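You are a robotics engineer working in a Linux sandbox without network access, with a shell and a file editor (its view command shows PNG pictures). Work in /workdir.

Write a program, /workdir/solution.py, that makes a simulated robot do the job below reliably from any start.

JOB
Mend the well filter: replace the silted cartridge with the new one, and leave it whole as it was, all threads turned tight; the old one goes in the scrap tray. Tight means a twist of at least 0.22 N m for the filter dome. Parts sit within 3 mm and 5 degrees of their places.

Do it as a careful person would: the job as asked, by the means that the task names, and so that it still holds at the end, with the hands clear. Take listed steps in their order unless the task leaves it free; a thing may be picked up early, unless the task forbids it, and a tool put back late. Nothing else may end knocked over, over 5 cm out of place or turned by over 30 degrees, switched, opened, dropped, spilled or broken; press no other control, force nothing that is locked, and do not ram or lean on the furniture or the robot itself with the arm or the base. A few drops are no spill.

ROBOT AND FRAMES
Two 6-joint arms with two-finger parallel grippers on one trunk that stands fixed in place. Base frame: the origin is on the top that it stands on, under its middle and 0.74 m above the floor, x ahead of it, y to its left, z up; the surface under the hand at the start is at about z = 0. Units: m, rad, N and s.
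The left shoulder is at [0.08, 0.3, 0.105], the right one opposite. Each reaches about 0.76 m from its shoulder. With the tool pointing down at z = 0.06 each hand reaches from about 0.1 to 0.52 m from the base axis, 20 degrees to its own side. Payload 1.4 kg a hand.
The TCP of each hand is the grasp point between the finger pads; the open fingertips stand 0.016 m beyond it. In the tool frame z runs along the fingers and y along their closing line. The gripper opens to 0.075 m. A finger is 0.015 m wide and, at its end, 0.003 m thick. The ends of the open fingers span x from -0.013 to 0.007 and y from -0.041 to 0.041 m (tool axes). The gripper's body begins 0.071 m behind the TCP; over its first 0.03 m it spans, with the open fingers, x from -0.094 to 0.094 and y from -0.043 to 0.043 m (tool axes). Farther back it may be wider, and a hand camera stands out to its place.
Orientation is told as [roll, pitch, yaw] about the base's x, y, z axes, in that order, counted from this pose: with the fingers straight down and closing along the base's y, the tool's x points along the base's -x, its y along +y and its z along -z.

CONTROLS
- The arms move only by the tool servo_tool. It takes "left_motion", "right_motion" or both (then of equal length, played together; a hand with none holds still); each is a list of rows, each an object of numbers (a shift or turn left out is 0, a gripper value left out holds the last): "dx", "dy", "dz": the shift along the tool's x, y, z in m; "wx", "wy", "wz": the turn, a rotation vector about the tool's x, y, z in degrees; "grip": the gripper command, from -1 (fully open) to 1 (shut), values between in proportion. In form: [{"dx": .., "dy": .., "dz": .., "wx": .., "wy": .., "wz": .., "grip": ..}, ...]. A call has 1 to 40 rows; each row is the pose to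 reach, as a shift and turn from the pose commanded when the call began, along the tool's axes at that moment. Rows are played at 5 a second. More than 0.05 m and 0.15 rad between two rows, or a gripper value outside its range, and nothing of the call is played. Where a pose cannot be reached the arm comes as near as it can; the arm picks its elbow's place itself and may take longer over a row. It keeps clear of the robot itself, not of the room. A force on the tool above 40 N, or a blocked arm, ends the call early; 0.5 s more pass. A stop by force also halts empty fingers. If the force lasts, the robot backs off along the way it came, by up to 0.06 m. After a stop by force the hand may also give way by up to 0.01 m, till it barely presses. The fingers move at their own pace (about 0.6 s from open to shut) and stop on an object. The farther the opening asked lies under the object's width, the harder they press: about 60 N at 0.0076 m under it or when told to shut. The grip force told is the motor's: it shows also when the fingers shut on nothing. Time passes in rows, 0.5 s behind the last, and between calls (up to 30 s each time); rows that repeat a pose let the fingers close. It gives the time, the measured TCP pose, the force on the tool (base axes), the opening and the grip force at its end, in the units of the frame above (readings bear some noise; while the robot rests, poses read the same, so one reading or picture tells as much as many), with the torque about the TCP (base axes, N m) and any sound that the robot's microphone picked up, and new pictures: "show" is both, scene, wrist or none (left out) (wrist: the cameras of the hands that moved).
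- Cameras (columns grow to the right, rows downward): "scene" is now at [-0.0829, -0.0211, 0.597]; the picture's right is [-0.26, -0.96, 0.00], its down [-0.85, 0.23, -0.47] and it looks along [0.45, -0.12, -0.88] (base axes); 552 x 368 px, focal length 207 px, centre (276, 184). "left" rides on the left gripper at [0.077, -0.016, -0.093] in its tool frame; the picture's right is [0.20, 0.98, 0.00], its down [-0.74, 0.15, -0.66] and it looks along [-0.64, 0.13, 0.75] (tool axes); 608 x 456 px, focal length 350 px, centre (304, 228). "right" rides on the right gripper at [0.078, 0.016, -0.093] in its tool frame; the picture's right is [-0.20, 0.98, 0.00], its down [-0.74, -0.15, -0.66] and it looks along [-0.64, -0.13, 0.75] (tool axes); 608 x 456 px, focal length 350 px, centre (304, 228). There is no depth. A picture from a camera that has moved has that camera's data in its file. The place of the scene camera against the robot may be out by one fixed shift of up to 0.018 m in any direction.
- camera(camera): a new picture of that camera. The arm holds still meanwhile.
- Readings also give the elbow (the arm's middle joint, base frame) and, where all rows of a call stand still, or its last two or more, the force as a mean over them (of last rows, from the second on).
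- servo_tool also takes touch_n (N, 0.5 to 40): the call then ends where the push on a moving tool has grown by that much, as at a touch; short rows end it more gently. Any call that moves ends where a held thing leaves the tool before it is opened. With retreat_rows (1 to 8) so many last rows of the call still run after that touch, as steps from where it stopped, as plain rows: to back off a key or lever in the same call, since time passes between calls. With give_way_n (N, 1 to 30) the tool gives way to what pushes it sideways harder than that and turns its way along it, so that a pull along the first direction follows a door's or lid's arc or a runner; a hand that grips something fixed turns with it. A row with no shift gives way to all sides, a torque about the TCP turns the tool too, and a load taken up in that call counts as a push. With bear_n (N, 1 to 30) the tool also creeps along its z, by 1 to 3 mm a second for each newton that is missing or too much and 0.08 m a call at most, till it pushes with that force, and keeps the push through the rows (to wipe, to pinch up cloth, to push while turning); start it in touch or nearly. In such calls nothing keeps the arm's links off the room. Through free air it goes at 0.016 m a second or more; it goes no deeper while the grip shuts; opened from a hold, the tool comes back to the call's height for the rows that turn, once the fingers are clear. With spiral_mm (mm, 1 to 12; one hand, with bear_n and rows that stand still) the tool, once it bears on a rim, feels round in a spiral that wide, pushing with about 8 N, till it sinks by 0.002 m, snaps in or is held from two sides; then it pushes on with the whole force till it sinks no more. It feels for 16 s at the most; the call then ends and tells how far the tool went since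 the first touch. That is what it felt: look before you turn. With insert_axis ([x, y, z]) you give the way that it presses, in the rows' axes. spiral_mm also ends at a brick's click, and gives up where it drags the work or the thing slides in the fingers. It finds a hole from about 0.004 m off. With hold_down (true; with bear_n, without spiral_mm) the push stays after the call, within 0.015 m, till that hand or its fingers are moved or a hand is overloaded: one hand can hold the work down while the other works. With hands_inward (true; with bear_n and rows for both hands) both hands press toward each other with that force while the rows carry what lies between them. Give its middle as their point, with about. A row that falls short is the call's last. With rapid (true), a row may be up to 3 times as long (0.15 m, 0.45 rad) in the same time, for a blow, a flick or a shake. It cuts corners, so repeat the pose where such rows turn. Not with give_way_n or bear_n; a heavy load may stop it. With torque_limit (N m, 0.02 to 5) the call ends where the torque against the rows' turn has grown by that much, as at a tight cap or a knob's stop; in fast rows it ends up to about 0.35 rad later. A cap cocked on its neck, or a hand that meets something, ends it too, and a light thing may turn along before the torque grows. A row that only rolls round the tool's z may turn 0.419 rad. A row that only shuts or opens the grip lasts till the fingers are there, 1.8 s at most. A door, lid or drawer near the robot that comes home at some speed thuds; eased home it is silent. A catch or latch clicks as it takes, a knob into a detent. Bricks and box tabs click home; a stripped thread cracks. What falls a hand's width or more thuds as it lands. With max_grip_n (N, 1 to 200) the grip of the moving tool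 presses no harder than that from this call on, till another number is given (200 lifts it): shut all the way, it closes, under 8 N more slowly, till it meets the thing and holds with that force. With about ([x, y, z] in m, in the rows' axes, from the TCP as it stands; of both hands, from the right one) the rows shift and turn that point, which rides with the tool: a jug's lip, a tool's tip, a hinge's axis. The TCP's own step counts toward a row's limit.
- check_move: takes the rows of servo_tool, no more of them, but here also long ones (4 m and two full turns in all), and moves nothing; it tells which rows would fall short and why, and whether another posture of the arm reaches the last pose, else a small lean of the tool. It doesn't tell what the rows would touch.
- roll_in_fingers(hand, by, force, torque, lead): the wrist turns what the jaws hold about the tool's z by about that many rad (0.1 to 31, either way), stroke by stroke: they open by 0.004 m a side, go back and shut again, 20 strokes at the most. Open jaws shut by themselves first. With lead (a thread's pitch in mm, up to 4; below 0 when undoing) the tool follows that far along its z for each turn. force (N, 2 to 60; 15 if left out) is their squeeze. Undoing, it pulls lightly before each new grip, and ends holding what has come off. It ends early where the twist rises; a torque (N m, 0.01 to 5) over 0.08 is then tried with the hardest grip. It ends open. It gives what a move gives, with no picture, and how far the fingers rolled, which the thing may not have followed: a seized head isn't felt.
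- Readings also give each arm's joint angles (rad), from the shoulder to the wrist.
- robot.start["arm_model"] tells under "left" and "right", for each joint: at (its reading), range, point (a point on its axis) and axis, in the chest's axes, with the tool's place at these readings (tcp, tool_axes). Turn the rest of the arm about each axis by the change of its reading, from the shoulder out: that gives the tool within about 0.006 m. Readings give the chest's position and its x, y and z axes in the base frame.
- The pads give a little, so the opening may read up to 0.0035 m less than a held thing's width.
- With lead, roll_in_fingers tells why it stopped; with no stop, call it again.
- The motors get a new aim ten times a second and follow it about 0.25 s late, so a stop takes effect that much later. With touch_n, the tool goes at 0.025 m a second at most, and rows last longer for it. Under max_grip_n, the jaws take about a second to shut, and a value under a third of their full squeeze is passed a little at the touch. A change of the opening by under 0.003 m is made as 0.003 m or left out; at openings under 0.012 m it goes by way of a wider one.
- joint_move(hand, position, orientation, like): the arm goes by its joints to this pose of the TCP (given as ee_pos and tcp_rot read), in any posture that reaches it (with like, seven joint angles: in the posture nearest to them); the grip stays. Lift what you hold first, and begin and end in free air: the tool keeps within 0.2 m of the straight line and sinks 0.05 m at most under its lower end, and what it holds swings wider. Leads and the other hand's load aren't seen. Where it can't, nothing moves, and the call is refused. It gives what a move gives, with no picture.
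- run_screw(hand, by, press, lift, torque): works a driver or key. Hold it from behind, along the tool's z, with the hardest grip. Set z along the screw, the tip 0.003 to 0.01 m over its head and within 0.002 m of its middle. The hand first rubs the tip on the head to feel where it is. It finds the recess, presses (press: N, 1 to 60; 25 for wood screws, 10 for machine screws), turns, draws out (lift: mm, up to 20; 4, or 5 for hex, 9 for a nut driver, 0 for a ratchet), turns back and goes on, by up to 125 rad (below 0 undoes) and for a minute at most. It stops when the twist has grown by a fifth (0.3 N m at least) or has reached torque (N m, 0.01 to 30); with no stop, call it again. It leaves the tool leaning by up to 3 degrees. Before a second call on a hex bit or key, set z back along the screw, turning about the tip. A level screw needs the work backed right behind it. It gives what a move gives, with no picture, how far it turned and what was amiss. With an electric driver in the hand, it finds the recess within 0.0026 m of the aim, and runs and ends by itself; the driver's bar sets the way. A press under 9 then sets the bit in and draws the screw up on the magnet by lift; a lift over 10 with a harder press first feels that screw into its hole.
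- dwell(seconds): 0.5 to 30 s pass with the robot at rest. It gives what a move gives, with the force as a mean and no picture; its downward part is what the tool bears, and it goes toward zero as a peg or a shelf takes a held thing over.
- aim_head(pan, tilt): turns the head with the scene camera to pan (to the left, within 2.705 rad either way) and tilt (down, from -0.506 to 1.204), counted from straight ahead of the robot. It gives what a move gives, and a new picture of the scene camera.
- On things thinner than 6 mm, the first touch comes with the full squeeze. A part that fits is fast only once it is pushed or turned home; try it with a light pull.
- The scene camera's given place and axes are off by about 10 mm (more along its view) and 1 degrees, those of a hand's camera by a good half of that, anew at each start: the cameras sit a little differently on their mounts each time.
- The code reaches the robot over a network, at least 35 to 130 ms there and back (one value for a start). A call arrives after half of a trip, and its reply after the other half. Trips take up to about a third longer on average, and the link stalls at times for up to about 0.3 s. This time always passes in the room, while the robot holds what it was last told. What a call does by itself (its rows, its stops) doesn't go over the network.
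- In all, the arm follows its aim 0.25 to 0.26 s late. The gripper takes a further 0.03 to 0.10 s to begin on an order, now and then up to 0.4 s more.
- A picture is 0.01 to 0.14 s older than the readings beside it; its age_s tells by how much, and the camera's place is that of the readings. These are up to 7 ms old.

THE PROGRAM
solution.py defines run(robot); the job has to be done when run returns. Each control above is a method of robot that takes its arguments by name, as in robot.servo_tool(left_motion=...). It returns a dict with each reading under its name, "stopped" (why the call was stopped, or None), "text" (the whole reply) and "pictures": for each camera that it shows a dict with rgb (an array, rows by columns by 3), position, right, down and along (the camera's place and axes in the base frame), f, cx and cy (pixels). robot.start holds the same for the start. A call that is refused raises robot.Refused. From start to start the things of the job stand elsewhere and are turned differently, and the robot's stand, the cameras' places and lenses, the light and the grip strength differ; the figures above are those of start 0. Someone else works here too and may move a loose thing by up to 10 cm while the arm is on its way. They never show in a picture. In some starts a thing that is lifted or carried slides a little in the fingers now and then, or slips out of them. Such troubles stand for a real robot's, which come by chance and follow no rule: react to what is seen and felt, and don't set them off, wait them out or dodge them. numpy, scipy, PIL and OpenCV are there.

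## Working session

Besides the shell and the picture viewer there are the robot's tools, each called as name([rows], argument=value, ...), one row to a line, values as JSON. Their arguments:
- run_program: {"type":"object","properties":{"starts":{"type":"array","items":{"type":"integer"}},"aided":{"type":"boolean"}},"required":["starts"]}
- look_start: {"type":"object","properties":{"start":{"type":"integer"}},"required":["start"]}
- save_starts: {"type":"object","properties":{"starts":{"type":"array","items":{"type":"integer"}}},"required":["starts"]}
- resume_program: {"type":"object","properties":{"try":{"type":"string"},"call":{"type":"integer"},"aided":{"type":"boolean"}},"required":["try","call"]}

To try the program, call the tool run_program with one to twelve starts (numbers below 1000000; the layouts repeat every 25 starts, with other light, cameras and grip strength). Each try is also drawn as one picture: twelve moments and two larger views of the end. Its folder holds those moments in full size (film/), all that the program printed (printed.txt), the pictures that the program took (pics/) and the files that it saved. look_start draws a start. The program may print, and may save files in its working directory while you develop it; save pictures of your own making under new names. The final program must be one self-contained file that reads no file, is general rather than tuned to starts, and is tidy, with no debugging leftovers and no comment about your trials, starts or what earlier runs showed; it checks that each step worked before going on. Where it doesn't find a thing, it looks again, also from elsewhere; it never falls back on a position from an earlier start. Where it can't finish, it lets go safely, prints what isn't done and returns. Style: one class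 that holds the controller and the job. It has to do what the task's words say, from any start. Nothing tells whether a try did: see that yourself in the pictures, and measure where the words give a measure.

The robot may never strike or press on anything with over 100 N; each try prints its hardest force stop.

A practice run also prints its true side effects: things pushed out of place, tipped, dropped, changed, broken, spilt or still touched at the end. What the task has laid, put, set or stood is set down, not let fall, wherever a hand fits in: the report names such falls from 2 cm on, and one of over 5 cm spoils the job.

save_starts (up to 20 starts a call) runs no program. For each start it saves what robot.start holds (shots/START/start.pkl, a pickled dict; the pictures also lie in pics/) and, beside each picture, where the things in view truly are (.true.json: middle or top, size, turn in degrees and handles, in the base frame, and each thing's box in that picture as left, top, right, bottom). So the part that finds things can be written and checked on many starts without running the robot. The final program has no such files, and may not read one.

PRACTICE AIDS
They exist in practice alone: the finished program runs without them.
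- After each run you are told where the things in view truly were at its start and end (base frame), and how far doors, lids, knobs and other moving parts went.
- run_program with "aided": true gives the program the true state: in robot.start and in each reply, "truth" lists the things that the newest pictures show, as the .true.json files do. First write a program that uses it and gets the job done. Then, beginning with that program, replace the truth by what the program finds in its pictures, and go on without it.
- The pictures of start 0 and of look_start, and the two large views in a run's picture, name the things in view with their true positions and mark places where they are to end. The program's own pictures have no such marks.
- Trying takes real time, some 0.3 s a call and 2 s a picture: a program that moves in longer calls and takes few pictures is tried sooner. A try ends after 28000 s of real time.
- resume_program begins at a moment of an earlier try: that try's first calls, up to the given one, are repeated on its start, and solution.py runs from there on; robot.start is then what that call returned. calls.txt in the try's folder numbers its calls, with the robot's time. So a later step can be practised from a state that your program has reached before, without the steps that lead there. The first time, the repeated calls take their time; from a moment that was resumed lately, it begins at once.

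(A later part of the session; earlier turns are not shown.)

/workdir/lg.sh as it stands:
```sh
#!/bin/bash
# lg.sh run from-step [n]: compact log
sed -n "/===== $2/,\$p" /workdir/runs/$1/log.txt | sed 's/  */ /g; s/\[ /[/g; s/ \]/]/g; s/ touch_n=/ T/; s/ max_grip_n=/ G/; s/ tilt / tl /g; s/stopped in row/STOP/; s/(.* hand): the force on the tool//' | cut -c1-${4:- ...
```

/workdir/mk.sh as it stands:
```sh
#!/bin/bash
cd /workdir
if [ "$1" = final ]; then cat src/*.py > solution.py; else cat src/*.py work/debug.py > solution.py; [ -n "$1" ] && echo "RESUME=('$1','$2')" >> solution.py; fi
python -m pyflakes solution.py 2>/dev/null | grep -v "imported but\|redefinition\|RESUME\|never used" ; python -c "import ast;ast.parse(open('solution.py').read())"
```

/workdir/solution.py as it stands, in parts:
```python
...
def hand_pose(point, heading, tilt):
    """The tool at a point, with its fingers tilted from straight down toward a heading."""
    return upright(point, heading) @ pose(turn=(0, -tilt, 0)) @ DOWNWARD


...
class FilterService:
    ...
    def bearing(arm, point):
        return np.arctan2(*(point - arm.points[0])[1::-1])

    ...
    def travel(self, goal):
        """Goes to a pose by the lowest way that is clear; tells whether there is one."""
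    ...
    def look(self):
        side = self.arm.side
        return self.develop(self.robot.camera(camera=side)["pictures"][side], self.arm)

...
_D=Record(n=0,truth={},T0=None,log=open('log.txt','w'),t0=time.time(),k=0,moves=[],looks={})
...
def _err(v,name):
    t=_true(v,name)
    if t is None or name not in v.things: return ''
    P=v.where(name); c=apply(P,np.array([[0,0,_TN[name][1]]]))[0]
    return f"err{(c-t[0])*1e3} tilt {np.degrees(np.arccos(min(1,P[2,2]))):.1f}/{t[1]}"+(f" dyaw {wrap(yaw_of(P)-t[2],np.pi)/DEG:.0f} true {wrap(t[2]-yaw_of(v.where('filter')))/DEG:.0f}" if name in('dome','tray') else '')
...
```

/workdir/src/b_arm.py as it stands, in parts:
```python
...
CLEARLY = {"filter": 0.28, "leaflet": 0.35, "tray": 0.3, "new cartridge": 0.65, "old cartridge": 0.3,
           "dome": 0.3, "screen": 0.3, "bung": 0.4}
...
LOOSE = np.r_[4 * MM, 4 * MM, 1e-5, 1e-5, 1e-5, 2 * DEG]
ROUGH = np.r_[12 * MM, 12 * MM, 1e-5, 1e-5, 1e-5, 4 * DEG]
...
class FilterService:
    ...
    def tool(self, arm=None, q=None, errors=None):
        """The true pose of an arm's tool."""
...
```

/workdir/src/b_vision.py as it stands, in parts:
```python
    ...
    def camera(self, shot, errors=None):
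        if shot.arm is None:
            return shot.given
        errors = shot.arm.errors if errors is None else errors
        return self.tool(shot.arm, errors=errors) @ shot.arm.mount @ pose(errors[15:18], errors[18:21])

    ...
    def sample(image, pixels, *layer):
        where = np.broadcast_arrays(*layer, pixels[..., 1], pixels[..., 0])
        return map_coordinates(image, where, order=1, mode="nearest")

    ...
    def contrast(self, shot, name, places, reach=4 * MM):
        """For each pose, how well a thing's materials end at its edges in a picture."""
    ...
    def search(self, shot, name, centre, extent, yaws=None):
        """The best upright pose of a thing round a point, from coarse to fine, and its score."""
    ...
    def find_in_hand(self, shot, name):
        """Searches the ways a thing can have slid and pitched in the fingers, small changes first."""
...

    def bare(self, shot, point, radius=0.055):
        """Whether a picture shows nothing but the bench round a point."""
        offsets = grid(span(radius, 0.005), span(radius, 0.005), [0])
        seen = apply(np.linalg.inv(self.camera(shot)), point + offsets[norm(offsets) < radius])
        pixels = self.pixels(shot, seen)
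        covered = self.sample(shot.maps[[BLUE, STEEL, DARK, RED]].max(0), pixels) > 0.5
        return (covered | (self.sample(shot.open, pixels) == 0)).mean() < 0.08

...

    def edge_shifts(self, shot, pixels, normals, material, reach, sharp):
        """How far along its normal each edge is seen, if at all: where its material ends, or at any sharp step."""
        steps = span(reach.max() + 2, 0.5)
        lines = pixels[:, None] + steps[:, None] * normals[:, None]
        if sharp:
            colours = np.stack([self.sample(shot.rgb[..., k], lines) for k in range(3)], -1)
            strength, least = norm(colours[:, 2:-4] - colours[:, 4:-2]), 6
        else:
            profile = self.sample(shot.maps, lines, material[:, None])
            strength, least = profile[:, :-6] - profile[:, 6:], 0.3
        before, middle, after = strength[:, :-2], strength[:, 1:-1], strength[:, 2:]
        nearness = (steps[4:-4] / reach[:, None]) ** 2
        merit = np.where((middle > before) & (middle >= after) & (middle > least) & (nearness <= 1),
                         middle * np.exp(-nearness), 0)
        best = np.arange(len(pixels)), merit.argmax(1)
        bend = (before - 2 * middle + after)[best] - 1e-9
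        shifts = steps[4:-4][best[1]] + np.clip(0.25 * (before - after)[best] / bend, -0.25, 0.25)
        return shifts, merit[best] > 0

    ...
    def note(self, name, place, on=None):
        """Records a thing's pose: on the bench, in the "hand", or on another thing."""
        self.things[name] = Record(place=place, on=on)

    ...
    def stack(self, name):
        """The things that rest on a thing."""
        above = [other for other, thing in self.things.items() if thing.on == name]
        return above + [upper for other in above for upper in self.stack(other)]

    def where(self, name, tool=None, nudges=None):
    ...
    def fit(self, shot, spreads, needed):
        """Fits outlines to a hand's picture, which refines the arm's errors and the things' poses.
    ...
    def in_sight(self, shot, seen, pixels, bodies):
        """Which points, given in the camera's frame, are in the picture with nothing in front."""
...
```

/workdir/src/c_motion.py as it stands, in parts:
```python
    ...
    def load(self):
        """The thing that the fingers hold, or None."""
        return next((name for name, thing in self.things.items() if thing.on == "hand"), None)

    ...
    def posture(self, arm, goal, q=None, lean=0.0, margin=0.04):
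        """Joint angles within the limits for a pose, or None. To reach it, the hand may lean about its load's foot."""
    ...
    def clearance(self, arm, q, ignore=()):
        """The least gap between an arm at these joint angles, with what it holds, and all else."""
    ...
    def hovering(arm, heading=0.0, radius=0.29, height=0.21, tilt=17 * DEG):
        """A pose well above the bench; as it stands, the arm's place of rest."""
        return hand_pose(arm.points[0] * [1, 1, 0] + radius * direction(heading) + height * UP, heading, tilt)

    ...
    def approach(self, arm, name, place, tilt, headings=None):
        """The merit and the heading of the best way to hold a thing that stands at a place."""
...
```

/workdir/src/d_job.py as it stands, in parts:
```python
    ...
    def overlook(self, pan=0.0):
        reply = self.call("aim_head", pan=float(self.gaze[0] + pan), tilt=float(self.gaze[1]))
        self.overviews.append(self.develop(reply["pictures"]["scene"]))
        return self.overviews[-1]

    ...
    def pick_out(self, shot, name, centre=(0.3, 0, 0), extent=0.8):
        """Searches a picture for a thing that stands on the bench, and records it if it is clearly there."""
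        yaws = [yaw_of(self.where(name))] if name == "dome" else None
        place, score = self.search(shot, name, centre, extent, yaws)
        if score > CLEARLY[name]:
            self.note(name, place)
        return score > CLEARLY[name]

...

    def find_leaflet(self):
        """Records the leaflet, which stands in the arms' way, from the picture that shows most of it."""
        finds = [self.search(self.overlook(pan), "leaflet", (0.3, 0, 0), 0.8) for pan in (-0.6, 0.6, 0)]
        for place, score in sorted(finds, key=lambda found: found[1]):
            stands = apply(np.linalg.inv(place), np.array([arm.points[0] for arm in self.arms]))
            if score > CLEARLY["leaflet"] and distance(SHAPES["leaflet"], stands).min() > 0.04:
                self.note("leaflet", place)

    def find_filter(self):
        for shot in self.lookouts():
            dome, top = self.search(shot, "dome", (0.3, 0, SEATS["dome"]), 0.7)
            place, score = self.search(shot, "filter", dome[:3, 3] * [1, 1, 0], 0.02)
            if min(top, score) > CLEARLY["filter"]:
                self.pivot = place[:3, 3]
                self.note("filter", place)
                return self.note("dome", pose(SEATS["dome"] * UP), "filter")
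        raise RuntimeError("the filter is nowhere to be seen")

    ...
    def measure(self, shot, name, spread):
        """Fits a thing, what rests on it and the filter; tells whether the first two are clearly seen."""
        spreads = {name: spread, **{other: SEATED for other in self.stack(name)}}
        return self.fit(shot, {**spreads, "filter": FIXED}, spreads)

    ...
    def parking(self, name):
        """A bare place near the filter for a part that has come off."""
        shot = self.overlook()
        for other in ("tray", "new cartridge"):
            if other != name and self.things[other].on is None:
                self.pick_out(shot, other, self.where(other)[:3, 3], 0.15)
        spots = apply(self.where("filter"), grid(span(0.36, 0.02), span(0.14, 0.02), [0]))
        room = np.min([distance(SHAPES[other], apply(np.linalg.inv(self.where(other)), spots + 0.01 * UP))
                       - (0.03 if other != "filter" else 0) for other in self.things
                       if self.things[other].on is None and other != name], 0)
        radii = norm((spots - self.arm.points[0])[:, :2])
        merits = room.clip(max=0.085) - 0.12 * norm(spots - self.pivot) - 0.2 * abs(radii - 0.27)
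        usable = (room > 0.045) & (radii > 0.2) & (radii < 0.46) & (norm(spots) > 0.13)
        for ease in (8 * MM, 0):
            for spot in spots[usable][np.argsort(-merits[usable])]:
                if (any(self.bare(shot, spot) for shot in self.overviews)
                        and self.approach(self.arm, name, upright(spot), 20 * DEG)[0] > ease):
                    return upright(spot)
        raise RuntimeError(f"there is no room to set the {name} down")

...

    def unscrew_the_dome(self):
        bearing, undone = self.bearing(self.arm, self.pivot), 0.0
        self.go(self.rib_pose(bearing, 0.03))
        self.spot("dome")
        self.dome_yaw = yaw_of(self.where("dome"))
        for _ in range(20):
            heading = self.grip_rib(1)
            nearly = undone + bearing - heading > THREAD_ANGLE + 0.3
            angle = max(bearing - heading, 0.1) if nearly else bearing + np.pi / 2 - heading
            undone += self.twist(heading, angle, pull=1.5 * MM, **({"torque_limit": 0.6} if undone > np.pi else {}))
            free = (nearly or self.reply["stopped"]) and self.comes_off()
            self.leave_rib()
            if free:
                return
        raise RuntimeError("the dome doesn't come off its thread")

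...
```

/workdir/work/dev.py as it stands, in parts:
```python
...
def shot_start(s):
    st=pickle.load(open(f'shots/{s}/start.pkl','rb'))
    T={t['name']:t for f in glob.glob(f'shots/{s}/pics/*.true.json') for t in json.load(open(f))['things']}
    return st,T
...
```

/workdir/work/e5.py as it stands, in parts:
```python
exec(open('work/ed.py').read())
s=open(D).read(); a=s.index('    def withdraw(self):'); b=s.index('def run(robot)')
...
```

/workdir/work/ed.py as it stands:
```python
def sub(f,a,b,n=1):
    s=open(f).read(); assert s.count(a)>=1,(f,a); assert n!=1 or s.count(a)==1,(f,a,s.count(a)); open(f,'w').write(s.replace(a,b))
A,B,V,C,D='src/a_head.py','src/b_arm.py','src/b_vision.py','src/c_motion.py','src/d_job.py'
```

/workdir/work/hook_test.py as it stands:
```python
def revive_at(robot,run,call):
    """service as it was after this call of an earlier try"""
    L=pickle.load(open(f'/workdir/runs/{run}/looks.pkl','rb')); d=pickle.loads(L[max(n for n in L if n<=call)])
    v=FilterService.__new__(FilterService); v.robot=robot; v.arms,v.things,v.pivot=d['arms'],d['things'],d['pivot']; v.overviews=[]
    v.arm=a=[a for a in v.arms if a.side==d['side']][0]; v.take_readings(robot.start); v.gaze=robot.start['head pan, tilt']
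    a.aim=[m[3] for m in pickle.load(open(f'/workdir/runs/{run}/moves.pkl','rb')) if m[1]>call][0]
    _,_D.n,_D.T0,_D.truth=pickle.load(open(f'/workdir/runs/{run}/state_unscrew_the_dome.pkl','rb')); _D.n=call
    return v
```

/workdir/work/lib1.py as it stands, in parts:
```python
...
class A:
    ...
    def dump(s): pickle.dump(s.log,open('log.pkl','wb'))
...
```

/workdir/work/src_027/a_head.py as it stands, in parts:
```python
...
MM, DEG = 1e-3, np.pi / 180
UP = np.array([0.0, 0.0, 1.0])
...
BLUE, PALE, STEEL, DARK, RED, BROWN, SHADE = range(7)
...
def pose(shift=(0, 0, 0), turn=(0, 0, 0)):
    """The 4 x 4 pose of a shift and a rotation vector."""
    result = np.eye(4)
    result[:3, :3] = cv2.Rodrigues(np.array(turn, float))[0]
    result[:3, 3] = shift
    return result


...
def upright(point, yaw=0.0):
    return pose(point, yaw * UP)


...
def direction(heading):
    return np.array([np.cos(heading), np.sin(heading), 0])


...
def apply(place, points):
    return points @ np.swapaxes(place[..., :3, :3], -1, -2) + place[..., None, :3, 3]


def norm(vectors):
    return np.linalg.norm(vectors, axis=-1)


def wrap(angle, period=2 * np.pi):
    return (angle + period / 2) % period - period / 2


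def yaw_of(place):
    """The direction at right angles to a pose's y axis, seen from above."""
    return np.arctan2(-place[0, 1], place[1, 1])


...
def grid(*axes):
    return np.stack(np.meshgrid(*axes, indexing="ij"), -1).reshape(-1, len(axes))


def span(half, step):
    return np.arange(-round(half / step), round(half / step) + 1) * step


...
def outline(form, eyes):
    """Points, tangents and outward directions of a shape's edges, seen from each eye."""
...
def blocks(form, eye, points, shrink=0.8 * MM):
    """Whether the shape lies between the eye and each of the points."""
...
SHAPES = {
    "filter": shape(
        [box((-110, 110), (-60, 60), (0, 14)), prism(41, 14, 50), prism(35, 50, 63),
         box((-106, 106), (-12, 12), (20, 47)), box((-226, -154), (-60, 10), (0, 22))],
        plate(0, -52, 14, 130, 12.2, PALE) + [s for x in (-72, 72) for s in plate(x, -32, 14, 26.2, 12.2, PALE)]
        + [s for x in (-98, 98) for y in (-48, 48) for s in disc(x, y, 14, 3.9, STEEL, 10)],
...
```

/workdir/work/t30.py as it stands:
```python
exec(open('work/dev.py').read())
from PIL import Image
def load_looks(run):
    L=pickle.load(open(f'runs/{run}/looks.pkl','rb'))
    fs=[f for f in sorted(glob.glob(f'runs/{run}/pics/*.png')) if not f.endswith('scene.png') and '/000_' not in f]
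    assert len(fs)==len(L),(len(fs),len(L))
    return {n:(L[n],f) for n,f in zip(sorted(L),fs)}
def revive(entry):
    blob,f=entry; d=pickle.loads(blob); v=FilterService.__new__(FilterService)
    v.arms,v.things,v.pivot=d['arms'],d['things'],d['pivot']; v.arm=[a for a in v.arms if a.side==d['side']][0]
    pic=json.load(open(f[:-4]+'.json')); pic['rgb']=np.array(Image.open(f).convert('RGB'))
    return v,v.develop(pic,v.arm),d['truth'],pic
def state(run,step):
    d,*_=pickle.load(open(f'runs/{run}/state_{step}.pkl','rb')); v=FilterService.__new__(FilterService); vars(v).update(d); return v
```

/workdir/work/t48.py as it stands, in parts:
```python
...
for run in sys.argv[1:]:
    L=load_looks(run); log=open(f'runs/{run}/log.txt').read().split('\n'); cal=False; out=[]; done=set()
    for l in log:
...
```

```bash
cd /workdir; ./lg.sh 028_start78 refit_the_dome 100 190 | sed -n '22,50p'; python - <<'EOF'
exec(open('work/t30.py').read())
M=pickle.load(open('runs/028_start78/moves.pkl','rb'))
for m in M:
    if m[1]>=256: print(m[1],(m[4]/DEG).round(1))
v=state('028_start91','refit_the_screen'); print({k:v.where(k)[:3,3].round(3) for k in v.things}); print(v.arm.side,v.tool()[:3,3],[(a.side,(a.q/DEG).round(0),(a.rest/DEG).round(0),v.tool(a,a.rest)[:3,3]) for a in v.arms])
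for a in v.arms: print(a.side,v.clearance(a,a.q), v.posture(a,v.hovering(a),lean=25*DEG)/DEG, v.clearance(a,v.posture(a,v.hovering(a),lean=25*DEG)))
print(v.where('leaflet'),yaw_of(v.where('leaflet'))/DEG)
EOF
grep -n "leaflet" runs/028_start91/log.txt | head
```

```text
247 bring -> (0.435 shot)
247 LOWER dome @[233.8 -219.2 62.] 0.435 [1309s]
248 t=444 r n=4 [1.9 1. 225.5] yaw 25 tl 23.6 F [0 1 3] Mz -0.07 w 0.0125 <dome err[-0.6 0.8 0.1] tl 0.4/1 dyaw 0 true 69>
249 t=445 r n=2 [-0.4 0.9 224.4] yaw 25 tl 23.7 F [2 1 4] Mz -0.05 w 0.0125 <dome err[-0.9 0.8 0.1] tl 0.5/1 dyaw 0 true 69>
250 t=446 r n=2 [-1.5 0.2 224.6] yaw 25 tl 24.0 F [2 1 3] Mz -0.05 w 0.0125 <dome err[-0.8 1.3 0.3] tl 0.7/2 dyaw 1 true 69>
251 t=447 r n=4 T10 [-1.9 -0.9 215.4] yaw 25 tl 23.8 F [2 2 3] Mz -0.09 w 0.0125 <dome err[-0.3 0.1 0.] tl 0.6/2 dyaw 0 true 69>
252 t=448 r n=5 T10 [-0.5 -1.5 203.] yaw 25 tl 23.9 F [1 3 3] Mz -0.07 w 0.0125 <dome err[-1. -0.3 -0.3] tl 0.6/1 dyaw 0 true 69>
253 t=450 r n=4 T10 [-1.2 0.9 189.5] yaw 25 tl 23.5 F [3 0 2] Mz 0.06 w 0.0125 <dome err[-0.9 1. 0.2] tl 0.3/1 dyaw 0 true 69>
254 t=451 r n=4 T10 [-0.4 -0.9 181.9] yaw 25 tl 23.4 F [1 3 3] Mz -0.01 w 0.0125 <dome err[-0.2 0.2 -0.4] tl 0.2/1 dyaw -0 true 69>
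255 t=453 r n=5 T10 [0.3 -1.5 167.3] yaw 24 tl 23.4 F [2 1 2] Mz -0.01 w 0.0125 <dome err[-0.5 0.5 0.] tl 0.2/1 dyaw -0 true 69>
256 t=454 r n=4 T10 [-0.2 0.4 158.8] yaw 25 tl 23.4 F [3 1 0] Mz -0.03 w 0.0125 <dome err[-0. 0.5 0.5] tl 0.1/0 dyaw 0 true 69>
257 t=456 r n=5 bear_n=8 [0.2 0.7 156.9] yaw 25 tl 23.9 F [-5 -3 0] Mz -0.02 w 0.0125 <dome err[0.8 1. -1.4] tl 0.7/0 dyaw 0 true 69>
257 bear -> 0.002
257 POINT_DOME [1332s]
258 t=457 r n=1 [0.1 0.3 158.4] yaw 25 tl 23.8 F [-3 -2 -4] Mz -0.03 w 0.0125 <dome err[0.6 0.5 0.1] tl 0.6/0 dyaw 0 true 69>
259 t=458 r n=2 [-0. 0.7 161.5] yaw 25 tl 23.7 F [0 0 -5] Mz 0.03 w 0.0125 <dome err[-0.6 0.9 0.1] tl 0.5/0 dyaw 0 true 69>
260 t=461 r n=14 [-0.2 -0.4 162.3] yaw -42 tl 24.4 F [7 2 3] Mz 0.1 w 0.0125 <dome err[1.1 -0.5 4.] tl 1.6/0 dyaw -0 true 2>
261 t=462 r n=4 bear_n=8 [-0.3 -0.6 161.8] yaw -43 tl 24.7 F [4 2 11] Mz 0.09 w 0.0125 <dome err[1.5 -0.5 3.6] tl 2.2/0 dyaw -0 true 1>
261 bear -> 0.000
261 LET_GO dome @[233.8 -219.2 62.] filter [1346s]
262 t=464 r n=2 [-0.2 -0.8 160.6] yaw -44 tl 24.9 F [3 2 3] Mz 0.04 w 0.0749 
263 t=465 r n=5 [-1.4 -3.3 173.5] yaw -44 tl 26.9 F [1 -2 -3] Mz 0.07 w 0.0749 
264 t=467 r n=5 [0.3 0.3 188.5] yaw -44 tl 29.8 F [0 -1 -2] Mz 0.07 w 0.0749 
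264 FREE_HAND [1351s]
265 t=468 r n=2 [0.5 0.4 188.5] yaw -44 tl 29.8 F [1 -1 -2] Mz 0.1 w 0.0749 
266 t=469 r n=2 [0.5 -1.6 216.6] yaw -43 tl 37.3 F [1 -1 -3] Mz 0.06 w 0.0749 
266 TAKE dome @[233.8 -219.2 62.] [1354s]
266 FREE_HAND [1354s]
267 t=470 r n=2 [1. -1. 217.4] yaw -43 tl 37.5 F [0 -1 -4] Mz 0.1 w 0.0749 
256 [ 32.2 -32.8 119.5  68.7  94.    8.4]
257 [ 32.3 -33.3 120.3  67.8  94.1   8.5]
258 [ 32.1 -33.2 119.9  68.3  94.    8.3]
259 [ 32.3 -32.9 119.   68.9  94.    8.4]
260 [ 40.2 -23.8 113.1  85.  114.9  83.3]
261 [ 40.4 -24.2 113.5  84.9 115.2  84.6]
262 [ 40.5 -24.2 113.8  84.9 115.4  85.9]
263 [ 41.7 -26.6 112.4  86.2 117.   87.4]
264 [ 43.6 -29.8 111.3  85.5 118.5  89.1]
265 [ 43.6 -29.9 111.3  85.5 118.5  89. ]
266 [ 48.  -35.7 109.6  85.4 123.4  92.6]
267 [ 48.1 -35.7 109.5  85.4 123.5  93. ]
268 [ 57.7 -39.8 107.5  86.7 131.4 100.6]
269 [ 58.  -39.6 107.1  87.4 132.3 101.9]
270 [ 58.  -39.6 107.1  87.4 132.3 101.9]
{'leaflet': array([0.392, 0.057, 0.   ]), 'filter': array([0.24 , 0.089, 0.   ]), 'dome': array([0.101, 0.094, 0.   ]), 'tray': array([ 0.242, -0.289,  0.   ]), 'new cartridge': array([0.241, 0.09 , 0.028]), 'screen': array([0.303, 0.408, 0.   ]), 'bung': array([0.302, 0.408, 0.05 ]), 'old cartridge': array([ 0.262, -0.29 ,  0.003])}
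right [0.228 0.064 0.144] [('left', array([-2.,  5., 79., 81., 89., -1.]), array([-3.,  5., 79., 82., 89., -1.]), array([0.345, 0.299, 0.209])), ('right', array([64., 17., 81., 55., 89., -3.]), array([-0.,  1., 84., 78., 90., -0.]), array([ 0.331, -0.312,  0.208]))]
left -0.03763544163948848 [-2.628  5.027 79.073 80.614 88.726 -0.402] -0.04160637613552358
right 0.008016252226063076 [ 2.827  6.585 77.149 80.562 91.147  0.007] 0.06020251305470198
[[ 0.152 -0.988  0.     0.392]
 [ 0.988  0.152  0.     0.057]
 [ 0.     0.     1.     0.   ]
 [ 0.     0.     0.     1.   ]] 81.27343298573264
4:3   search leaflet scene 0.68 [391.9  56.9   0. ] 81
5:4   search leaflet scene 0.46 [566.9  13.1   0. ] -99
6:5   search leaflet scene 0.44 [571.2  13.1   0. ] -101
```

```bash
cd /workdir; cat > work/t50.py <<'EOF'
exec(open('work/t30.py').read())
import re
for run in sys.argv[1:]:
    L=load_looks(run); log=open(f'runs/{run}/log.txt').read(); out=[]
    for n in sorted({int(m) for m in re.findall(r"(\d+) over_tray",log)}|{int(m) for m in re.findall(r"(\d+) LOWER old",log)}):
        if n not in L: continue
        v,shot,tr,pic=revive(L[n])
        if tr['tray'] is None: continue
        v.find_in_hand(shot,'old cartridge')
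        E=lambda:f"{norm((v.where('tray')[:3,3]-tr['tray'][0])[:2])*1e3:.0f}/{wrap(yaw_of(v.where('tray'))-tr['tray'][2],np.pi)/DEG:.0f}"
        e0=E(); P,s=v.search(shot,'tray',v.where('tray')[:3,3],0.15); v.note('tray',P); e1=E()
        ok=v.measure(shot,'tray',ROUGH); out.append(f"[{n} {e0} s{s:.2f} {e1} m{v.clarity['tray']:.2f} {E()}]")
    print(run[1:].replace('start',''),*out)
EOF
export OMP_NUM_THREADS=1; python work/t50.py $(cd runs; ls -d 028* 024*) > work/o1.txt &  python work/t50.py $(cd runs; ls -d 027*) > work/o2.txt; wait; cat work/o1.txt work/o2.txt
```

```text
24_25 [179 6/-1 s0.37 11/1 m0.78 3/0] [189 6/-1 s0.35 14/1 m0.89 4/0] [200 6/-1 s0.37 8/0 m0.83 3/0] [209 6/-1 s0.36 11/1 m0.86 3/0]
24_27 [158 6/0 s0.38 9/-1 m0.75 5/-0]
24_29
24_30 [155 7/1 s0.60 2/-0 m0.63 2/0] [163 7/1 s0.56 3/-0 m0.65 2/0] [171 7/1 s0.55 1/1 m0.61 1/0] [176 7/1 s0.57 2/-0 m0.71 1/0]
24_31 [156 5/1 s0.33 16/-0 m0.94 16/0]
24_38 [153 20/5 s0.39 31/4 m0.71 34/4] [162 20/5 s0.46 24/4 m0.70 26/4] [170 20/5 s0.47 31/4 m0.78 27/4] [178 20/5 s0.48 22/4 m0.74 24/4]
24_39
24_40
24_43 [159 7/-0 s0.51 3/-0 m0.74 2/0] [166 7/-0 s0.50 3/-0 m0.67 2/1]
24_46 [169 8/1 s0.34 52/86 m0.32 52/86]
24_47 [155 7/-1 s0.36 95/-2 m0.43 95/-2] [163 7/-1 s0.34 100/-2 m0.31 100/-2]
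24_48 [174 8/0 s0.37 13/-1 m0.89 4/0]
28_77 [160 22/4 s0.44 12/0 m0.84 11/0]
28_78 [160 2/2 s0.35 24/0 m0.62 29/1]
28_79 [158 10/-0 s0.39 11/1 m0.61 4/0]
28_82 [159 5/-0 s0.51 4/1 m0.72 4/0]
28_85 [163 39/3 s0.32 34/-1 m0.64 34/-0]
28_88 [161 29/-5 s0.41 11/-1 m0.76 14/-0] [164 25/-0 s0.34 13/-1 m0.75 12/-0]
27_52 [160 2/1 s0.34 8/1 m0.70 5/-0]
27_54 [170 26/3 s0.36 15/0 m0.71 1/-0]
27_57 [159 25/2 s0.40 8/-1 m0.41 8/-1] [162 9/-0 s0.39 7/-1 m0.70 4/-0]
27_60 [163 8/4 s0.33 6/2 m0.80 2/-0]
27_63 [163 6/-1 s0.50 16/1 m0.80 6/0]
27_64 [162 4/1 s0.51 12/1 m0.82 6/0]
27_65
27_66 [195 13/-2 s0.33 8/-0 m0.80 5/0] [227 13/-2 s0.35 8/-2 m0.62 8/0]
27_68 [157 25/1 s0.55 10/-0 m0.47 10/-0] [160 13/0 s0.49 6/-0 m0.55 5/-0]
27_71 [172 18/1 s0.42 14/-0 m0.89 8/1]
27_72
27_74 [178 4/-2 s0.34 13/0 m0.78 6/1]Traceback (most recent call last):
  File "/workdir/work/t50.py", line 12, in <module>
    ok=v.measure(shot,'tray',ROUGH); out.append(f"[{n} {e0} s{s:.2f} {e1} m{v.clarity['tray']:.2f} {E()}]")
                                                                            ^^^^^^^^^
AttributeError: 'FilterService' object has no attribute 'clarity'
```

```bash
cd /workdir; cat > work/t51.py <<'EOF'
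exec(open('work/t30.py').read())
for run in sys.argv[1:]:
    s=int(run.split('start')[1]); st,T=shot_start(s%25)
    try: v=state(run,'unscrew_the_dome')
    except Exception as e: continue
    sh=v.overviews[:3]; keep=v.things; v.things={}
    F=[v.search(x,'leaflet',(0.3,0,0),0.8) for x in sh]; out=[]
    t=T.get('leaflet')
    for P,sc in F:
        tot=[v.contrast(x,'leaflet',P[None],0.02)[0] for x in sh]
        eye=apply(np.linalg.inv(P),sh[0].given[None,:3,3])[0]; front=-.87*(eye[1]+.096)+.49*eye[2]
        e=f"{norm(P[:2,3]-t['centre'][:2])*1e3:.0f}/{wrap(yaw_of(P)-t['yaw']*DEG)/DEG:.0f}" if t else f"{P[:2,3]}"
        out.append(f"[{sc:.2f} sum {sum(tot):.2f} f{front:.1f} {e}]")
    print(run[1:].replace('start',''),*out)
EOF
export OMP_NUM_THREADS=1; python work/t51.py $(cd runs; ls -d 028*) > work/o1.txt &  python work/t51.py $(cd runs; ls -d 027*) > work/o2.txt; wait; cat work/o1.txt work/o2.txt
```

```text
28_77 [0.55 sum 2.14 f0.5 20/-1] [0.76 sum 2.15 f0.5 36/-1] [0.66 sum 2.28 f0.5 30/-1]
28_78 [0.74 sum 2.51 f0.7 17/-1] [0.83 sum 2.56 f0.7 12/0] [0.73 sum 2.52 f0.7 16/0]
28_79 [0.41 sum 0.92 f-0.1 [0.182 0.267]] [0.83 sum 0.91 f0.5 [-0.015  0.499]] [0.39 sum 0.31 f-0.0 [0.169 0.28 ]]
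28_82 [0.59 sum 1.81 f0.6 22/-1] [0.56 sum 0.98 f0.6 8/0] [0.54 sum 1.91 f0.6 16/1]
28_85 [0.70 sum 2.11 f0.7 16/-2] [0.84 sum 2.60 f0.7 7/-2] [0.84 sum 2.51 f0.7 4/-2]
28_88 [0.22 sum 0.45 f-0.1 263/169] [0.71 sum 1.97 f0.6 20/1] [0.61 sum 2.07 f0.6 20/-0]
28_89 [0.37 sum 0.68 f-0.2 324/151] [0.64 sum 1.79 f0.6 19/-0] [0.55 sum 1.94 f0.5 23/1]
28_90 [0.91 sum 2.40 f0.5 7/-1] [0.83 sum 2.62 f0.5 15/-1] [0.86 sum 2.62 f0.5 15/-1]
28_91 [0.68 sum 1.06 f-0.2 207/-180] [0.46 sum 2.57 f0.8 38/0] [0.44 sum 2.42 f0.8 35/-2]
28_96 [0.89 sum 2.65 f0.8 23/1] [0.76 sum 2.66 f0.8 27/2] [0.95 sum 2.66 f0.8 27/2]
28_97 [0.80 sum 2.46 f0.8 9/1] [0.90 sum 1.75 f0.8 24/2] [0.94 sum 2.51 f0.8 8/3]
28_99 [0.77 sum 2.64 f0.8 13/1] [0.73 sum 2.60 f0.8 15/1] [0.72 sum 2.60 f0.8 15/1]
27_52 [0.36 sum 0.49 f0.0 205/-179] [0.85 sum 1.93 f0.5 17/1] [0.78 sum 2.05 f0.5 29/1]
27_54 [0.44 sum 1.06 f-0.1 [0.186 0.284]] [0.86 sum 1.93 f0.5 [-0.011  0.503]] [0.90 sum 1.77 f0.5 [-0.011  0.512]]
27_57 [0.58 sum 1.48 f0.6 43/1] [0.58 sum 1.22 f0.6 36/0] [0.75 sum 1.82 f0.6 35/-1]
27_60 [0.44 sum 0.53 f-0.1 213/-180] [0.75 sum 1.46 f0.7 31/1] [0.74 sum 1.81 f0.7 17/0]
27_63 [0.41 sum 0.20 f-0.0 286/88] [0.84 sum 1.34 f0.7 29/-1] [0.64 sum 1.56 f0.6 29/-1]
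27_64 [0.30 sum 0.11 f0.1 644/174] [0.69 sum 2.00 f0.6 28/-1] [0.60 sum 1.84 f0.6 14/-1]
27_65 [0.78 sum 2.70 f0.5 20/-1] [0.77 sum 2.63 f0.5 13/-1] [0.74 sum 2.63 f0.5 16/-1]
27_66 [0.53 sum 1.63 f0.7 52/-2] [0.45 sum 1.62 f0.7 66/1] [0.45 sum 2.28 f0.7 63/0]
27_68 [0.83 sum 2.56 f0.6 17/-1] [0.89 sum 2.50 f0.6 4/-2] [0.88 sum 2.48 f0.6 8/-2]
27_71 [0.42 sum 0.88 f0.2 148/81] [0.69 sum 2.02 f0.8 24/1] [0.74 sum 2.47 f0.8 36/0]
27_72 [0.65 sum 2.07 f0.8 22/2] [0.56 sum 1.19 f0.8 15/1] [0.55 sum 2.25 f0.8 16/1]
27_74 [0.87 sum 2.62 f0.7 27/-1] [0.98 sum 2.50 f0.8 26/1] [0.96 sum 2.73 f0.7 27/-0]
```

```bash
cd /workdir; cat > work/e6.py <<'EOF'
exec(open('work/ed.py').read())
def cut(f,a,b,new):
    s=open(f).read(); i=s.index(a); j=s.index(b,i); open(f,'w').write(s[:i]+new+s[j:])
cut(V,'    def bare(self','    def edge_shifts','''    def bare(self, point, radius=0.055):
        """Whether there is nothing but the bench round a point, in the newest overview that shows it."""
        offsets = grid(span(radius, 0.005), span(radius, 0.005), [0])
        for shot in reversed(self.overviews):
            pixels = self.pixels(shot, apply(np.linalg.inv(self.camera(shot)), point + offsets[norm(offsets) < radius]))
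            if self.sample(shot.open, pixels).mean() > 0.95:
                return (self.sample(shot.maps[[BLUE, STEEL, DARK, RED]].max(0), pixels) > 0.5).mean() < 0.08
        return False

    def tray_misfit(self, shot):
        """The share of the tray's area by which the red in a picture differs from its recorded outline."""
        view, points = np.linalg.inv(self.camera(shot)), grid(span(0.16, 0.004), span(0.14, 0.004), [0])
        tray = view @ self.where("tray")
        seen = apply(tray, points)
        pixels = self.pixels(shot, seen)
        wider = np.diag([1.15, 1.15, 1.1, 1]) @ pose(-3 * MM * UP)
        bodies = [(name, view @ self.where(name) @ wider) for name in self.things if name != "tray"]
        shown = self.in_sight(shot, seen, pixels, bodies) & (self.sample(shot.open, pixels) > 0)
        expected = blocks(SHAPES["tray"], np.linalg.inv(tray)[:3, 3], points, 0)[shown]
        return ((self.sample(shot.maps[RED], pixels[shown]) > 0.3) != expected).sum() / (expected.sum() + 1)

''')
cut(D,'    def find_leaflet','    def find_filter','''    def find_leaflet(self):
        """Records the leaflet, which faces the robot and stands in the arms' way, from the clearest picture."""
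        finds = [self.search(self.overlook(pan), "leaflet", (0.3, 0, 0), 0.8) for pan in (-0.6, 0.6, 0)]
        for place, score in sorted(finds, key=lambda found: found[1]):
            if score > CLEARLY["leaflet"] and np.linalg.inv(place)[1, 3] < -0.16:
                self.note("leaflet", place)

''')
sub(D,'''        shot = self.overlook()
        for other in ("tray", "new cartridge"):
            if other != name and self.things[other].on is None:
                self.pick_out(shot, other, self.where(other)[:3, 3], 0.15)
''','''        shot, spare = self.overlook(), "new cartridge"
        if name != spare and self.things[spare].on is None:
            self.pick_out(shot, spare, self.where(spare)[:3, 3], 0.15)
''')
sub(D,'''                if (any(self.bare(shot, spot) for shot in self.overviews)
                        and self.approach(self.arm, name, upright(spot), 20 * DEG)[0] > ease):
''','''                if self.bare(spot) and self.approach(self.arm, name, upright(spot), 20 * DEG)[0] > ease:
''')
EOF
python work/e6.py; cat > work/t52.py <<'EOF'
exec(open('work/t30.py').read())
import re
for run in sys.argv[1:]:
    L=load_looks(run); log=open(f'runs/{run}/log.txt').read(); out=[]
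    for n in sorted({int(m) for m in re.findall(r"(\d+) over_tray",log)}|{int(m) for m in re.findall(r"(\d+) LOWER old",log)}):
        if n not in L: continue
        v,shot,tr,pic=revive(L[n])
        if tr['tray'] is None: continue
        v.find_in_hand(shot,'old cartridge')
        P=upright(tr['tray'][0]*[1,1,0],tr['tray'][2]); v.note('tray',P); m0=v.tray_misfit(shot); row=[]
        v.fit(shot,{'tray':LOOSE},[]); P=v.where('tray'); m1=v.tray_misfit(shot)
        for d in (0.005,0.012,0.025,0.06):
            ms=[]
            for a in np.arange(8)*np.pi/4: v.note('tray',pose(d*direction(a))@P); ms.append(v.tray_misfit(shot))
            row.append(f"{min(ms):.2f}-{max(ms):.2f}")
        out.append(f"[{n} {m0:.2f} {m1:.2f} | {' '.join(row)}]"); break
    print(run[1:].replace('start',''),*out)
EOF
export OMP_NUM_THREADS=1; python work/t52.py $(cd runs; ls -d 028*) > work/o1.txt &  python work/t52.py $(cd runs; ls -d 027*) > work/o2.txt; wait; cat work/o1.txt work/o2.txt
```

```text
28_77 [160 0.10 0.01 | 0.01-0.14 0.01-0.39 0.02-0.64 0.16-1.06]
28_78 [160 0.09 0.02 | 0.02-0.21 0.03-0.38 0.04-0.66 0.10-1.33]
28_79 [158 0.15 0.04 | 0.03-0.16 0.03-0.36 0.04-0.61 0.07-1.36]
28_82 [159 0.06 0.02 | 0.02-0.14 0.05-0.30 0.06-0.58 0.09-1.25]
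28_85 [163 0.03 0.02 | 0.04-0.12 0.07-0.30 0.22-0.54 0.40-1.32]
28_88 [161 0.13 0.03 | 0.06-0.18 0.12-0.44 0.16-0.89 0.16-1.36]
28_89 [163 0.12 0.04 | 0.07-0.19 0.15-0.51 0.23-1.01 0.32-1.59]
28_90 [172 0.05 0.03 | 0.01-0.17 0.01-0.30 0.15-0.60 0.37-1.03]
28_91 [168 0.11 0.02 | 0.04-0.07 0.10-0.18 0.18-0.39 0.37-1.05]
28_96 [170 0.16 0.01 | 0.04-0.08 0.12-0.19 0.20-0.43 0.32-1.15]
28_97 [176 0.20 0.00 | 0.05-0.11 0.08-0.22 0.14-0.43 0.29-0.97]
28_99 [168 0.11 0.02 | 0.04-0.10 0.06-0.20 0.14-0.40 0.19-0.98]
27_52 [160 0.09 0.03 | 0.02-0.19 0.05-0.35 0.06-0.72 0.08-1.37]
27_54 [170 0.06 0.01 | 0.01-0.14 0.02-0.38 0.06-0.68 0.11-1.51]
27_57 [159 0.17 0.09 | 0.06-0.20 0.06-0.40 0.21-0.87 0.26-1.70]
27_60 [163 0.02 0.00 | 0.02-0.10 0.07-0.26 0.15-0.50 0.46-1.17]
27_63 [163 0.12 0.03 | 0.03-0.16 0.04-0.38 0.06-0.65 0.08-1.08]
27_64 [162 0.07 0.04 | 0.03-0.20 0.04-0.37 0.09-0.71 0.12-1.10]
27_65
27_66 [195 0.10 0.04 | 0.07-0.10 0.12-0.20 0.21-0.51 0.37-2.54]
27_68 [157 0.08 0.15 | 0.09-0.32 0.06-0.53 0.32-0.90 0.42-1.42]
27_71 [172 0.09 0.01 | 0.03-0.08 0.08-0.16 0.15-0.36 0.39-0.94]
27_72
27_74 [178 0.10 0.00 | 0.02-0.09 0.07-0.17 0.15-0.43 0.38-1.15]
```

```bash
cd /workdir; grep -n "SCRAP old" runs/028_start{88,96,90,79}/log.txt | cut -c1-100; grep -n "inhand old" runs/028_start{88,96,90,79}/log.txt | cut -c1-60; grep "search new" runs/02[478]*/log.txt | awk -F'[][]' '{split($1,a,":"); split($1,b," "); if (b[length(b)]>0.65) {split($2,c," "); k=a[1]; if(!(k in x)){x[k]=c[1];y[k]=c[2]} d=sqrt((c[1]-x[k])^2+(c[2]-y[k])^2); if(d>m[k]) m[k]=d}} END{for(k in m) printf "%s %.0f; ",substr(k,7,10),m[k]}'
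./mk.sh; cat work/hook_test.py >> solution.py; cat >> solution.py <<'EOF'
def run(robot):
    import glob,re
    p=np.array(robot.start['right_ee_pos']); best=None
    for r in ('028_start88','028_start96','028_start90','028_start79'):
        n=int(re.search(r"(\d+) SCRAP old",open(f'/workdir/runs/{r}/log.txt').read())[1])
        c=float([l for l in open(f'/workdir/runs/{r}/calls.txt') if l.split()[0]==str(n+1)][0].split()[1])
        if abs(c-robot.start['clock'])<1.5: best=r,n+1
    v=revive_at(robot,*best); v.find_in_hand(v.look(),'old cartridge'); c=v.where('tray')[:3,3]; b=v.bearing(v.arm,c)
    for back,z,t in (0.1,0.14,15),(0.13,0.14,10),(0.16,0.14,10),(0.13,0.17,10),(0.1,0.17,10):
        if v.travel(hand_pose(c-back*direction(b)+z*UP,b,t*DEG)):
            shot=v.look(); P,s=v.search(shot,'tray',c,0.15); k=v.things['tray']; v.note('tray',P); e=_err(v,'tray'); v.measure(shot,'tray',LOOSE); print(back,z,t,round(s,2),e[:22],round(v.clarity['tray'],2),_err(v,'tray')); v.things['tray']=k
    pickle.dump(_D.looks,open('looks.pkl','wb'))
EOF
```

```text
runs/028_start88/log.txt:216:158 SCRAP old cartridge @[ 497.4 -419.     4. ] [947s]
runs/028_start96/log.txt:228:167 SCRAP old cartridge @[ 289.  -272.2    4. ] [966s]
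runs/028_start90/log.txt:228:169 SCRAP old cartridge @[201.  101.8   4. ] [1019s]
runs/028_start79/log.txt:214:155 SCRAP old cartridge @[438.  491.8   4. ] [1024s]
runs/028_start88/log.txt:218:159   inhand old cartridge 0.38
runs/028_start88/log.txt:220:161   inhand old cartridge 0.38
runs/028_start88/log.txt:225:162   inhand old cartridge 0.39
runs/028_start88/log.txt:227:164   inhand old cartridge 0.4 
runs/028_start96/log.txt:230:168   inhand old cartridge 0.35
runs/028_start96/log.txt:232:170   inhand old cartridge 0.37
runs/028_start90/log.txt:230:170   inhand old cartridge 0.39
runs/028_start90/log.txt:232:172   inhand old cartridge 0.41
runs/028_start79/log.txt:216:156   inhand old cartridge 0.4 
runs/028_start79/log.txt:218:158   inhand old cartridge 0.42
28_start91 8; 27_start68 4; 24_start40 0; 24_start31 7; 28_start99 3; 24_start39 0; 24_start30 6; 28_start89 7; 27_start66 8; 27_start57 4; 24_start47 6; 24_start38 0; 28_start97 8; 28_start88 9; 27_start74 6; 27_start65 0; 24_start46 2; 28_start82 11; 27_start64 6; 24_start27 3; 28_start90 5; 24_start43 4; 28_start79 2; 28_start96 4; 28_start78 1; 28_start77 1; 27_start72 1; 27_start63 3; 27_start54 6; 28_start85 3; 27_start71 8; 24_start48 5; 24_start25 0; 27_start52 3; 27_start60 6; 
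```

resume_program(try="028_start88", call=159, aided=true)

```text
start 88: the program ran to its end; ended at 309 s after 11 calls; force stops 0; side effects: wf silted is still touched; picture: runs/029_start88/film.png
truly, at the start (base frame, m): new cartridge middle [0.438, -0.327, 0.035], turned 163.0 degrees; wire screen middle [0.283, -0.212, 0.071], turned -45.0 degrees; filter dome middle [0.283, -0.212, 0.102], turned -41.0 degrees; leaflet middle [0.475, -0.101, 0.133], turned -50.0 degrees; scrap tray middle [0.573, -0.474, 0.018], turned -45.0 degrees
truly, at the end (base frame, m): new cartridge middle [0.438, -0.327, 0.035], turned 163.0 degrees; wire screen middle [0.154, 0.055, 0.031], turned 5.0 degrees; sealing bung middle [0.153, 0.055, 0.066], turned 5.0 degrees; filter dome middle [0.313, -0.436, 0.049], turned -28.0 degrees; silted cartridge middle [0.449, -0.428, 0.143], turned -87.0 degrees; scrap tray middle [0.573, -0.474, 0.018], turned -45.0 degrees; leaflet middle [0.475, -0.101, 0.133], turned -50.0 degrees
0.1 0.14 15 0.23 err[-13.2 131.3  -0.5] 0.15 err[-13.2 131.3  -0.5] tilt 0.0/0 dyaw -59 true 0
0.13 0.14 10 0.26 err[ 63.8 -63.9  -0.5] 0.04 err[ 63.8 -63.9  -0.5] tilt 0.0/0 dyaw -89 true 0
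0.16 0.14 10 0.31 err[ 66.6 -63.9  -0.5] 0.29 err[ 66.6 -63.9  -0.5] tilt 0.0/0 dyaw 89 true 0
0.13 0.17 10 0.17 err[  6.1 136.8  -0.5] 0.11 err[  6.1 136.8  -0.5] tilt 0.0/0 dyaw -51 true 0
0.1 0.17 10 0.24 err[-54.4 120.3  -0.5] 0.19 err[-54.4 120.3  -0.5] tilt 0.0/0 dyaw 31 true 0
```

resume_program(try="028_start96", call=168, aided=true)

```text
start 96: the program ran to its end; ended at 304 s after 1 calls; force stops 0; side effects: wf silted is still touched; picture: runs/030_start96/film.png
truly, at the start (base frame, m): new cartridge middle [0.124, -0.012, 0.035], turned 46.0 degrees; wire screen middle [0.25, 0.1, 0.071], turned -90.0 degrees; filter dome middle [0.25, 0.1, 0.102], turned -90.0 degrees; scrap top [0.27, -0.29, 0.004], turned -90.0 degrees; scrap tray middle [0.27, -0.29, 0.018], turned -90.0 degrees; leaflet middle [0.536, 0.077, 0.133], turned -85.0 degrees; seal grease box middle [0.665, -0.64, 0.028], turned -75.0 degrees
truly, at the end (base frame, m): new cartridge middle [0.124, -0.012, 0.035], turned 46.0 degrees; wire screen middle [0.13, 0.1, 0.031], turned -98.0 degrees; sealing bung middle [0.13, 0.1, 0.066], turned -98.0 degrees; filter dome middle [0.351, 0.382, 0.049], turned 18.0 degrees; silted cartridge middle [0.25, 0.098, 0.111], turned -90.0 degrees; leaflet middle [0.536, 0.077, 0.133], turned -85.0 degrees; scrap tray middle [0.27, -0.29, 0.018], turned -90.0 degrees
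```

```bash
cd /workdir; cat > work/e7.py <<'EOF'
exec(open('work/ed.py').read())
cut(V,'    def tray_misfit','    def edge_shifts','''    def not_red(self, shot):
        """The share of the tray's recorded opening that a picture shows in another colour, the load apart."""
        view = np.linalg.inv(self.camera(shot))
        seen = apply(view @ self.where("tray"), grid(span(0.087, 0.003), span(0.063, 0.003), [0.035]))
        pixels = self.pixels(shot, seen)
        wider = np.diag([1.15, 1.15, 1.1, 1]) @ pose(-3 * MM * UP)
        load = [(name, view @ self.where(name) @ wider) for name in self.stack("hand")]
        shown = self.in_sight(shot, seen, pixels, load) & (self.sample(shot.open, pixels) > 0)
        return 1 - (self.sample(shot.maps[RED], pixels[shown]) > 0.3).sum() / max(shown.sum(), 1)

''')
EOF
cat >> work/ed.py <<'EOF'
def cut(f,a,b,new):
    s=open(f).read(); i=s.index(a); j=s.index(b,i); open(f,'w').write(s[:i]+new+s[j:])
EOF
python work/e7.py; sed -i 's/tray_misfit/not_red/g' work/t52.py
export OMP_NUM_THREADS=1; python work/t52.py $(cd runs; ls -d 028*) > work/o1.txt &  python work/t52.py $(cd runs; ls -d 027*) > work/o2.txt; wait; cat work/o1.txt work/o2.txt
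cat > work/t53.py <<'EOF'
exec(open('work/t30.py').read())
L=load_looks('028_start88')
for n in (23,179,181,183,187,189,191,194):
    v,shot,tr,pic=revive(L[n]); P,s=v.search(shot,'tray',tr['tray'][0]*[1,1,0],0.15); v.note('tray',P); ok=v.measure(shot,'tray',LOOSE); print(n,round(s,2),ok,v.clarity,(v.where('tray')[:3,3]-tr['tray'][0])*1e3,v.not_red(shot))
EOF
python work/t53.py
```

```text
28_77 [160 0.01 0.01 | 0.00-0.01 0.01-0.11 0.00-0.33 0.00-0.67]
28_78 [160 0.01 0.01 | 0.01-0.01 0.01-0.11 0.01-0.31 0.02-0.70]
28_79 [158 0.05 0.00 | 0.00-0.01 0.00-0.10 0.03-0.33 0.03-0.74]
28_82 [159 0.01 0.00 | 0.00-0.01 0.01-0.09 0.03-0.30 0.03-0.67]
28_85 [163 0.00 0.00 | 0.00-0.00 0.00-0.09 0.00-0.30 0.02-0.61]
28_88 [161 0.02 0.02 | 0.01-0.02 0.02-0.20 0.03-0.53 0.24-0.82]
28_89 [163 0.03 0.03 | 0.01-0.03 0.03-0.18 0.11-0.46 0.30-0.93]
28_90 [172 0.01 0.01 | 0.00-0.01 0.00-0.10 0.00-0.28 0.05-0.58]
28_91 [168 0.03 0.00 | 0.00-0.00 0.00-0.07 0.00-0.19 0.00-0.48]
28_96 [170 0.04 0.00 | 0.00-0.00 0.01-0.06 0.01-0.21 0.01-0.53]
28_97 [176 0.08 0.00 | 0.00-0.00 0.00-0.07 0.00-0.25 0.00-0.63]
28_99 [168 0.00 0.00 | 0.00-0.00 0.00-0.06 0.00-0.22 0.00-0.50]
27_52 [160 0.01 0.00 | 0.00-0.01 0.01-0.10 0.02-0.31 0.02-0.64]
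27_54 [170 0.01 0.01 | 0.01-0.01 0.01-0.11 0.01-0.38 0.01-0.82]
27_57 [159 0.02 0.01 | 0.01-0.01 0.02-0.13 0.03-0.38 0.23-0.85]
27_60 [163 0.00 0.00 | 0.00-0.00 0.00-0.07 0.00-0.23 0.05-0.63]
27_63 [163 0.01 0.01 | 0.00-0.01 0.01-0.11 0.01-0.34 0.01-0.70]
27_64 [162 0.01 0.01 | 0.01-0.01 0.01-0.11 0.02-0.33 0.01-0.68]
27_65
27_66 [195 0.02 0.00 | 0.00-0.00 0.00-0.06 0.00-0.18 0.00-0.45]
27_68 [157 0.02 0.01 | 0.01-0.02 0.02-0.14 0.12-0.39 0.35-0.84]
27_71 [172 0.04 0.00 | 0.00-0.00 0.00-0.04 0.00-0.14 0.00-0.41]
27_72
27_74 [178 0.04 0.00 | 0.00-0.00 0.00-0.05 0.00-0.16 0.00-0.44]
23 0.47 True {'filter': np.float64(0.76), 'tray': np.float64(0.8679245283018868)} [ -1.431  -1.985 -18.   ] 0.0
179 0.6 False {'filter': 0, 'tray': np.float64(0.8695652173913043), 'old cartridge': np.float64(0.3644859813084112)} [ -0.   -5.5 -18. ] 0.2065217391304348
181 0.54 False {'filter': 0, 'tray': np.float64(0.5633802816901409), 'old cartridge': np.float64(0.3177570093457944)} [ -2.75  -0.   -18.  ] 0.20885818772856557
183 0.4 False {'filter': 0, 'tray': np.float64(0.75), 'old cartridge': np.float64(0.09259259259259259)} [ -5.5   5.5 -18. ] 0.24720068906115422
187 0.6 False {'filter': 0, 'tray': np.float64(0.6714285714285714), 'old cartridge': np.float64(0.3364485981308411)} [ -8.25   2.75 -18.  ] 0.20279999999999998
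189 0.52 False {'filter': 0, 'tray': np.float64(0.5972222222222222), 'old cartridge': np.float64(0.3364485981308411)} [ -2.75  -2.75 -18.  ] 0.20377055756117124
191 0.46 False {'filter': 0, 'tray': np.float64(0.7611940298507462), 'old cartridge': np.float64(0.056074766355140186)} [ -5.5   5.5 -18. ] 0.23031578947368425
194 0.59 True {'filter': 0, 'tray': np.float64(0.8285714285714286)} [  0.164  -4.497 -18.   ] 0.20824989987985587
```

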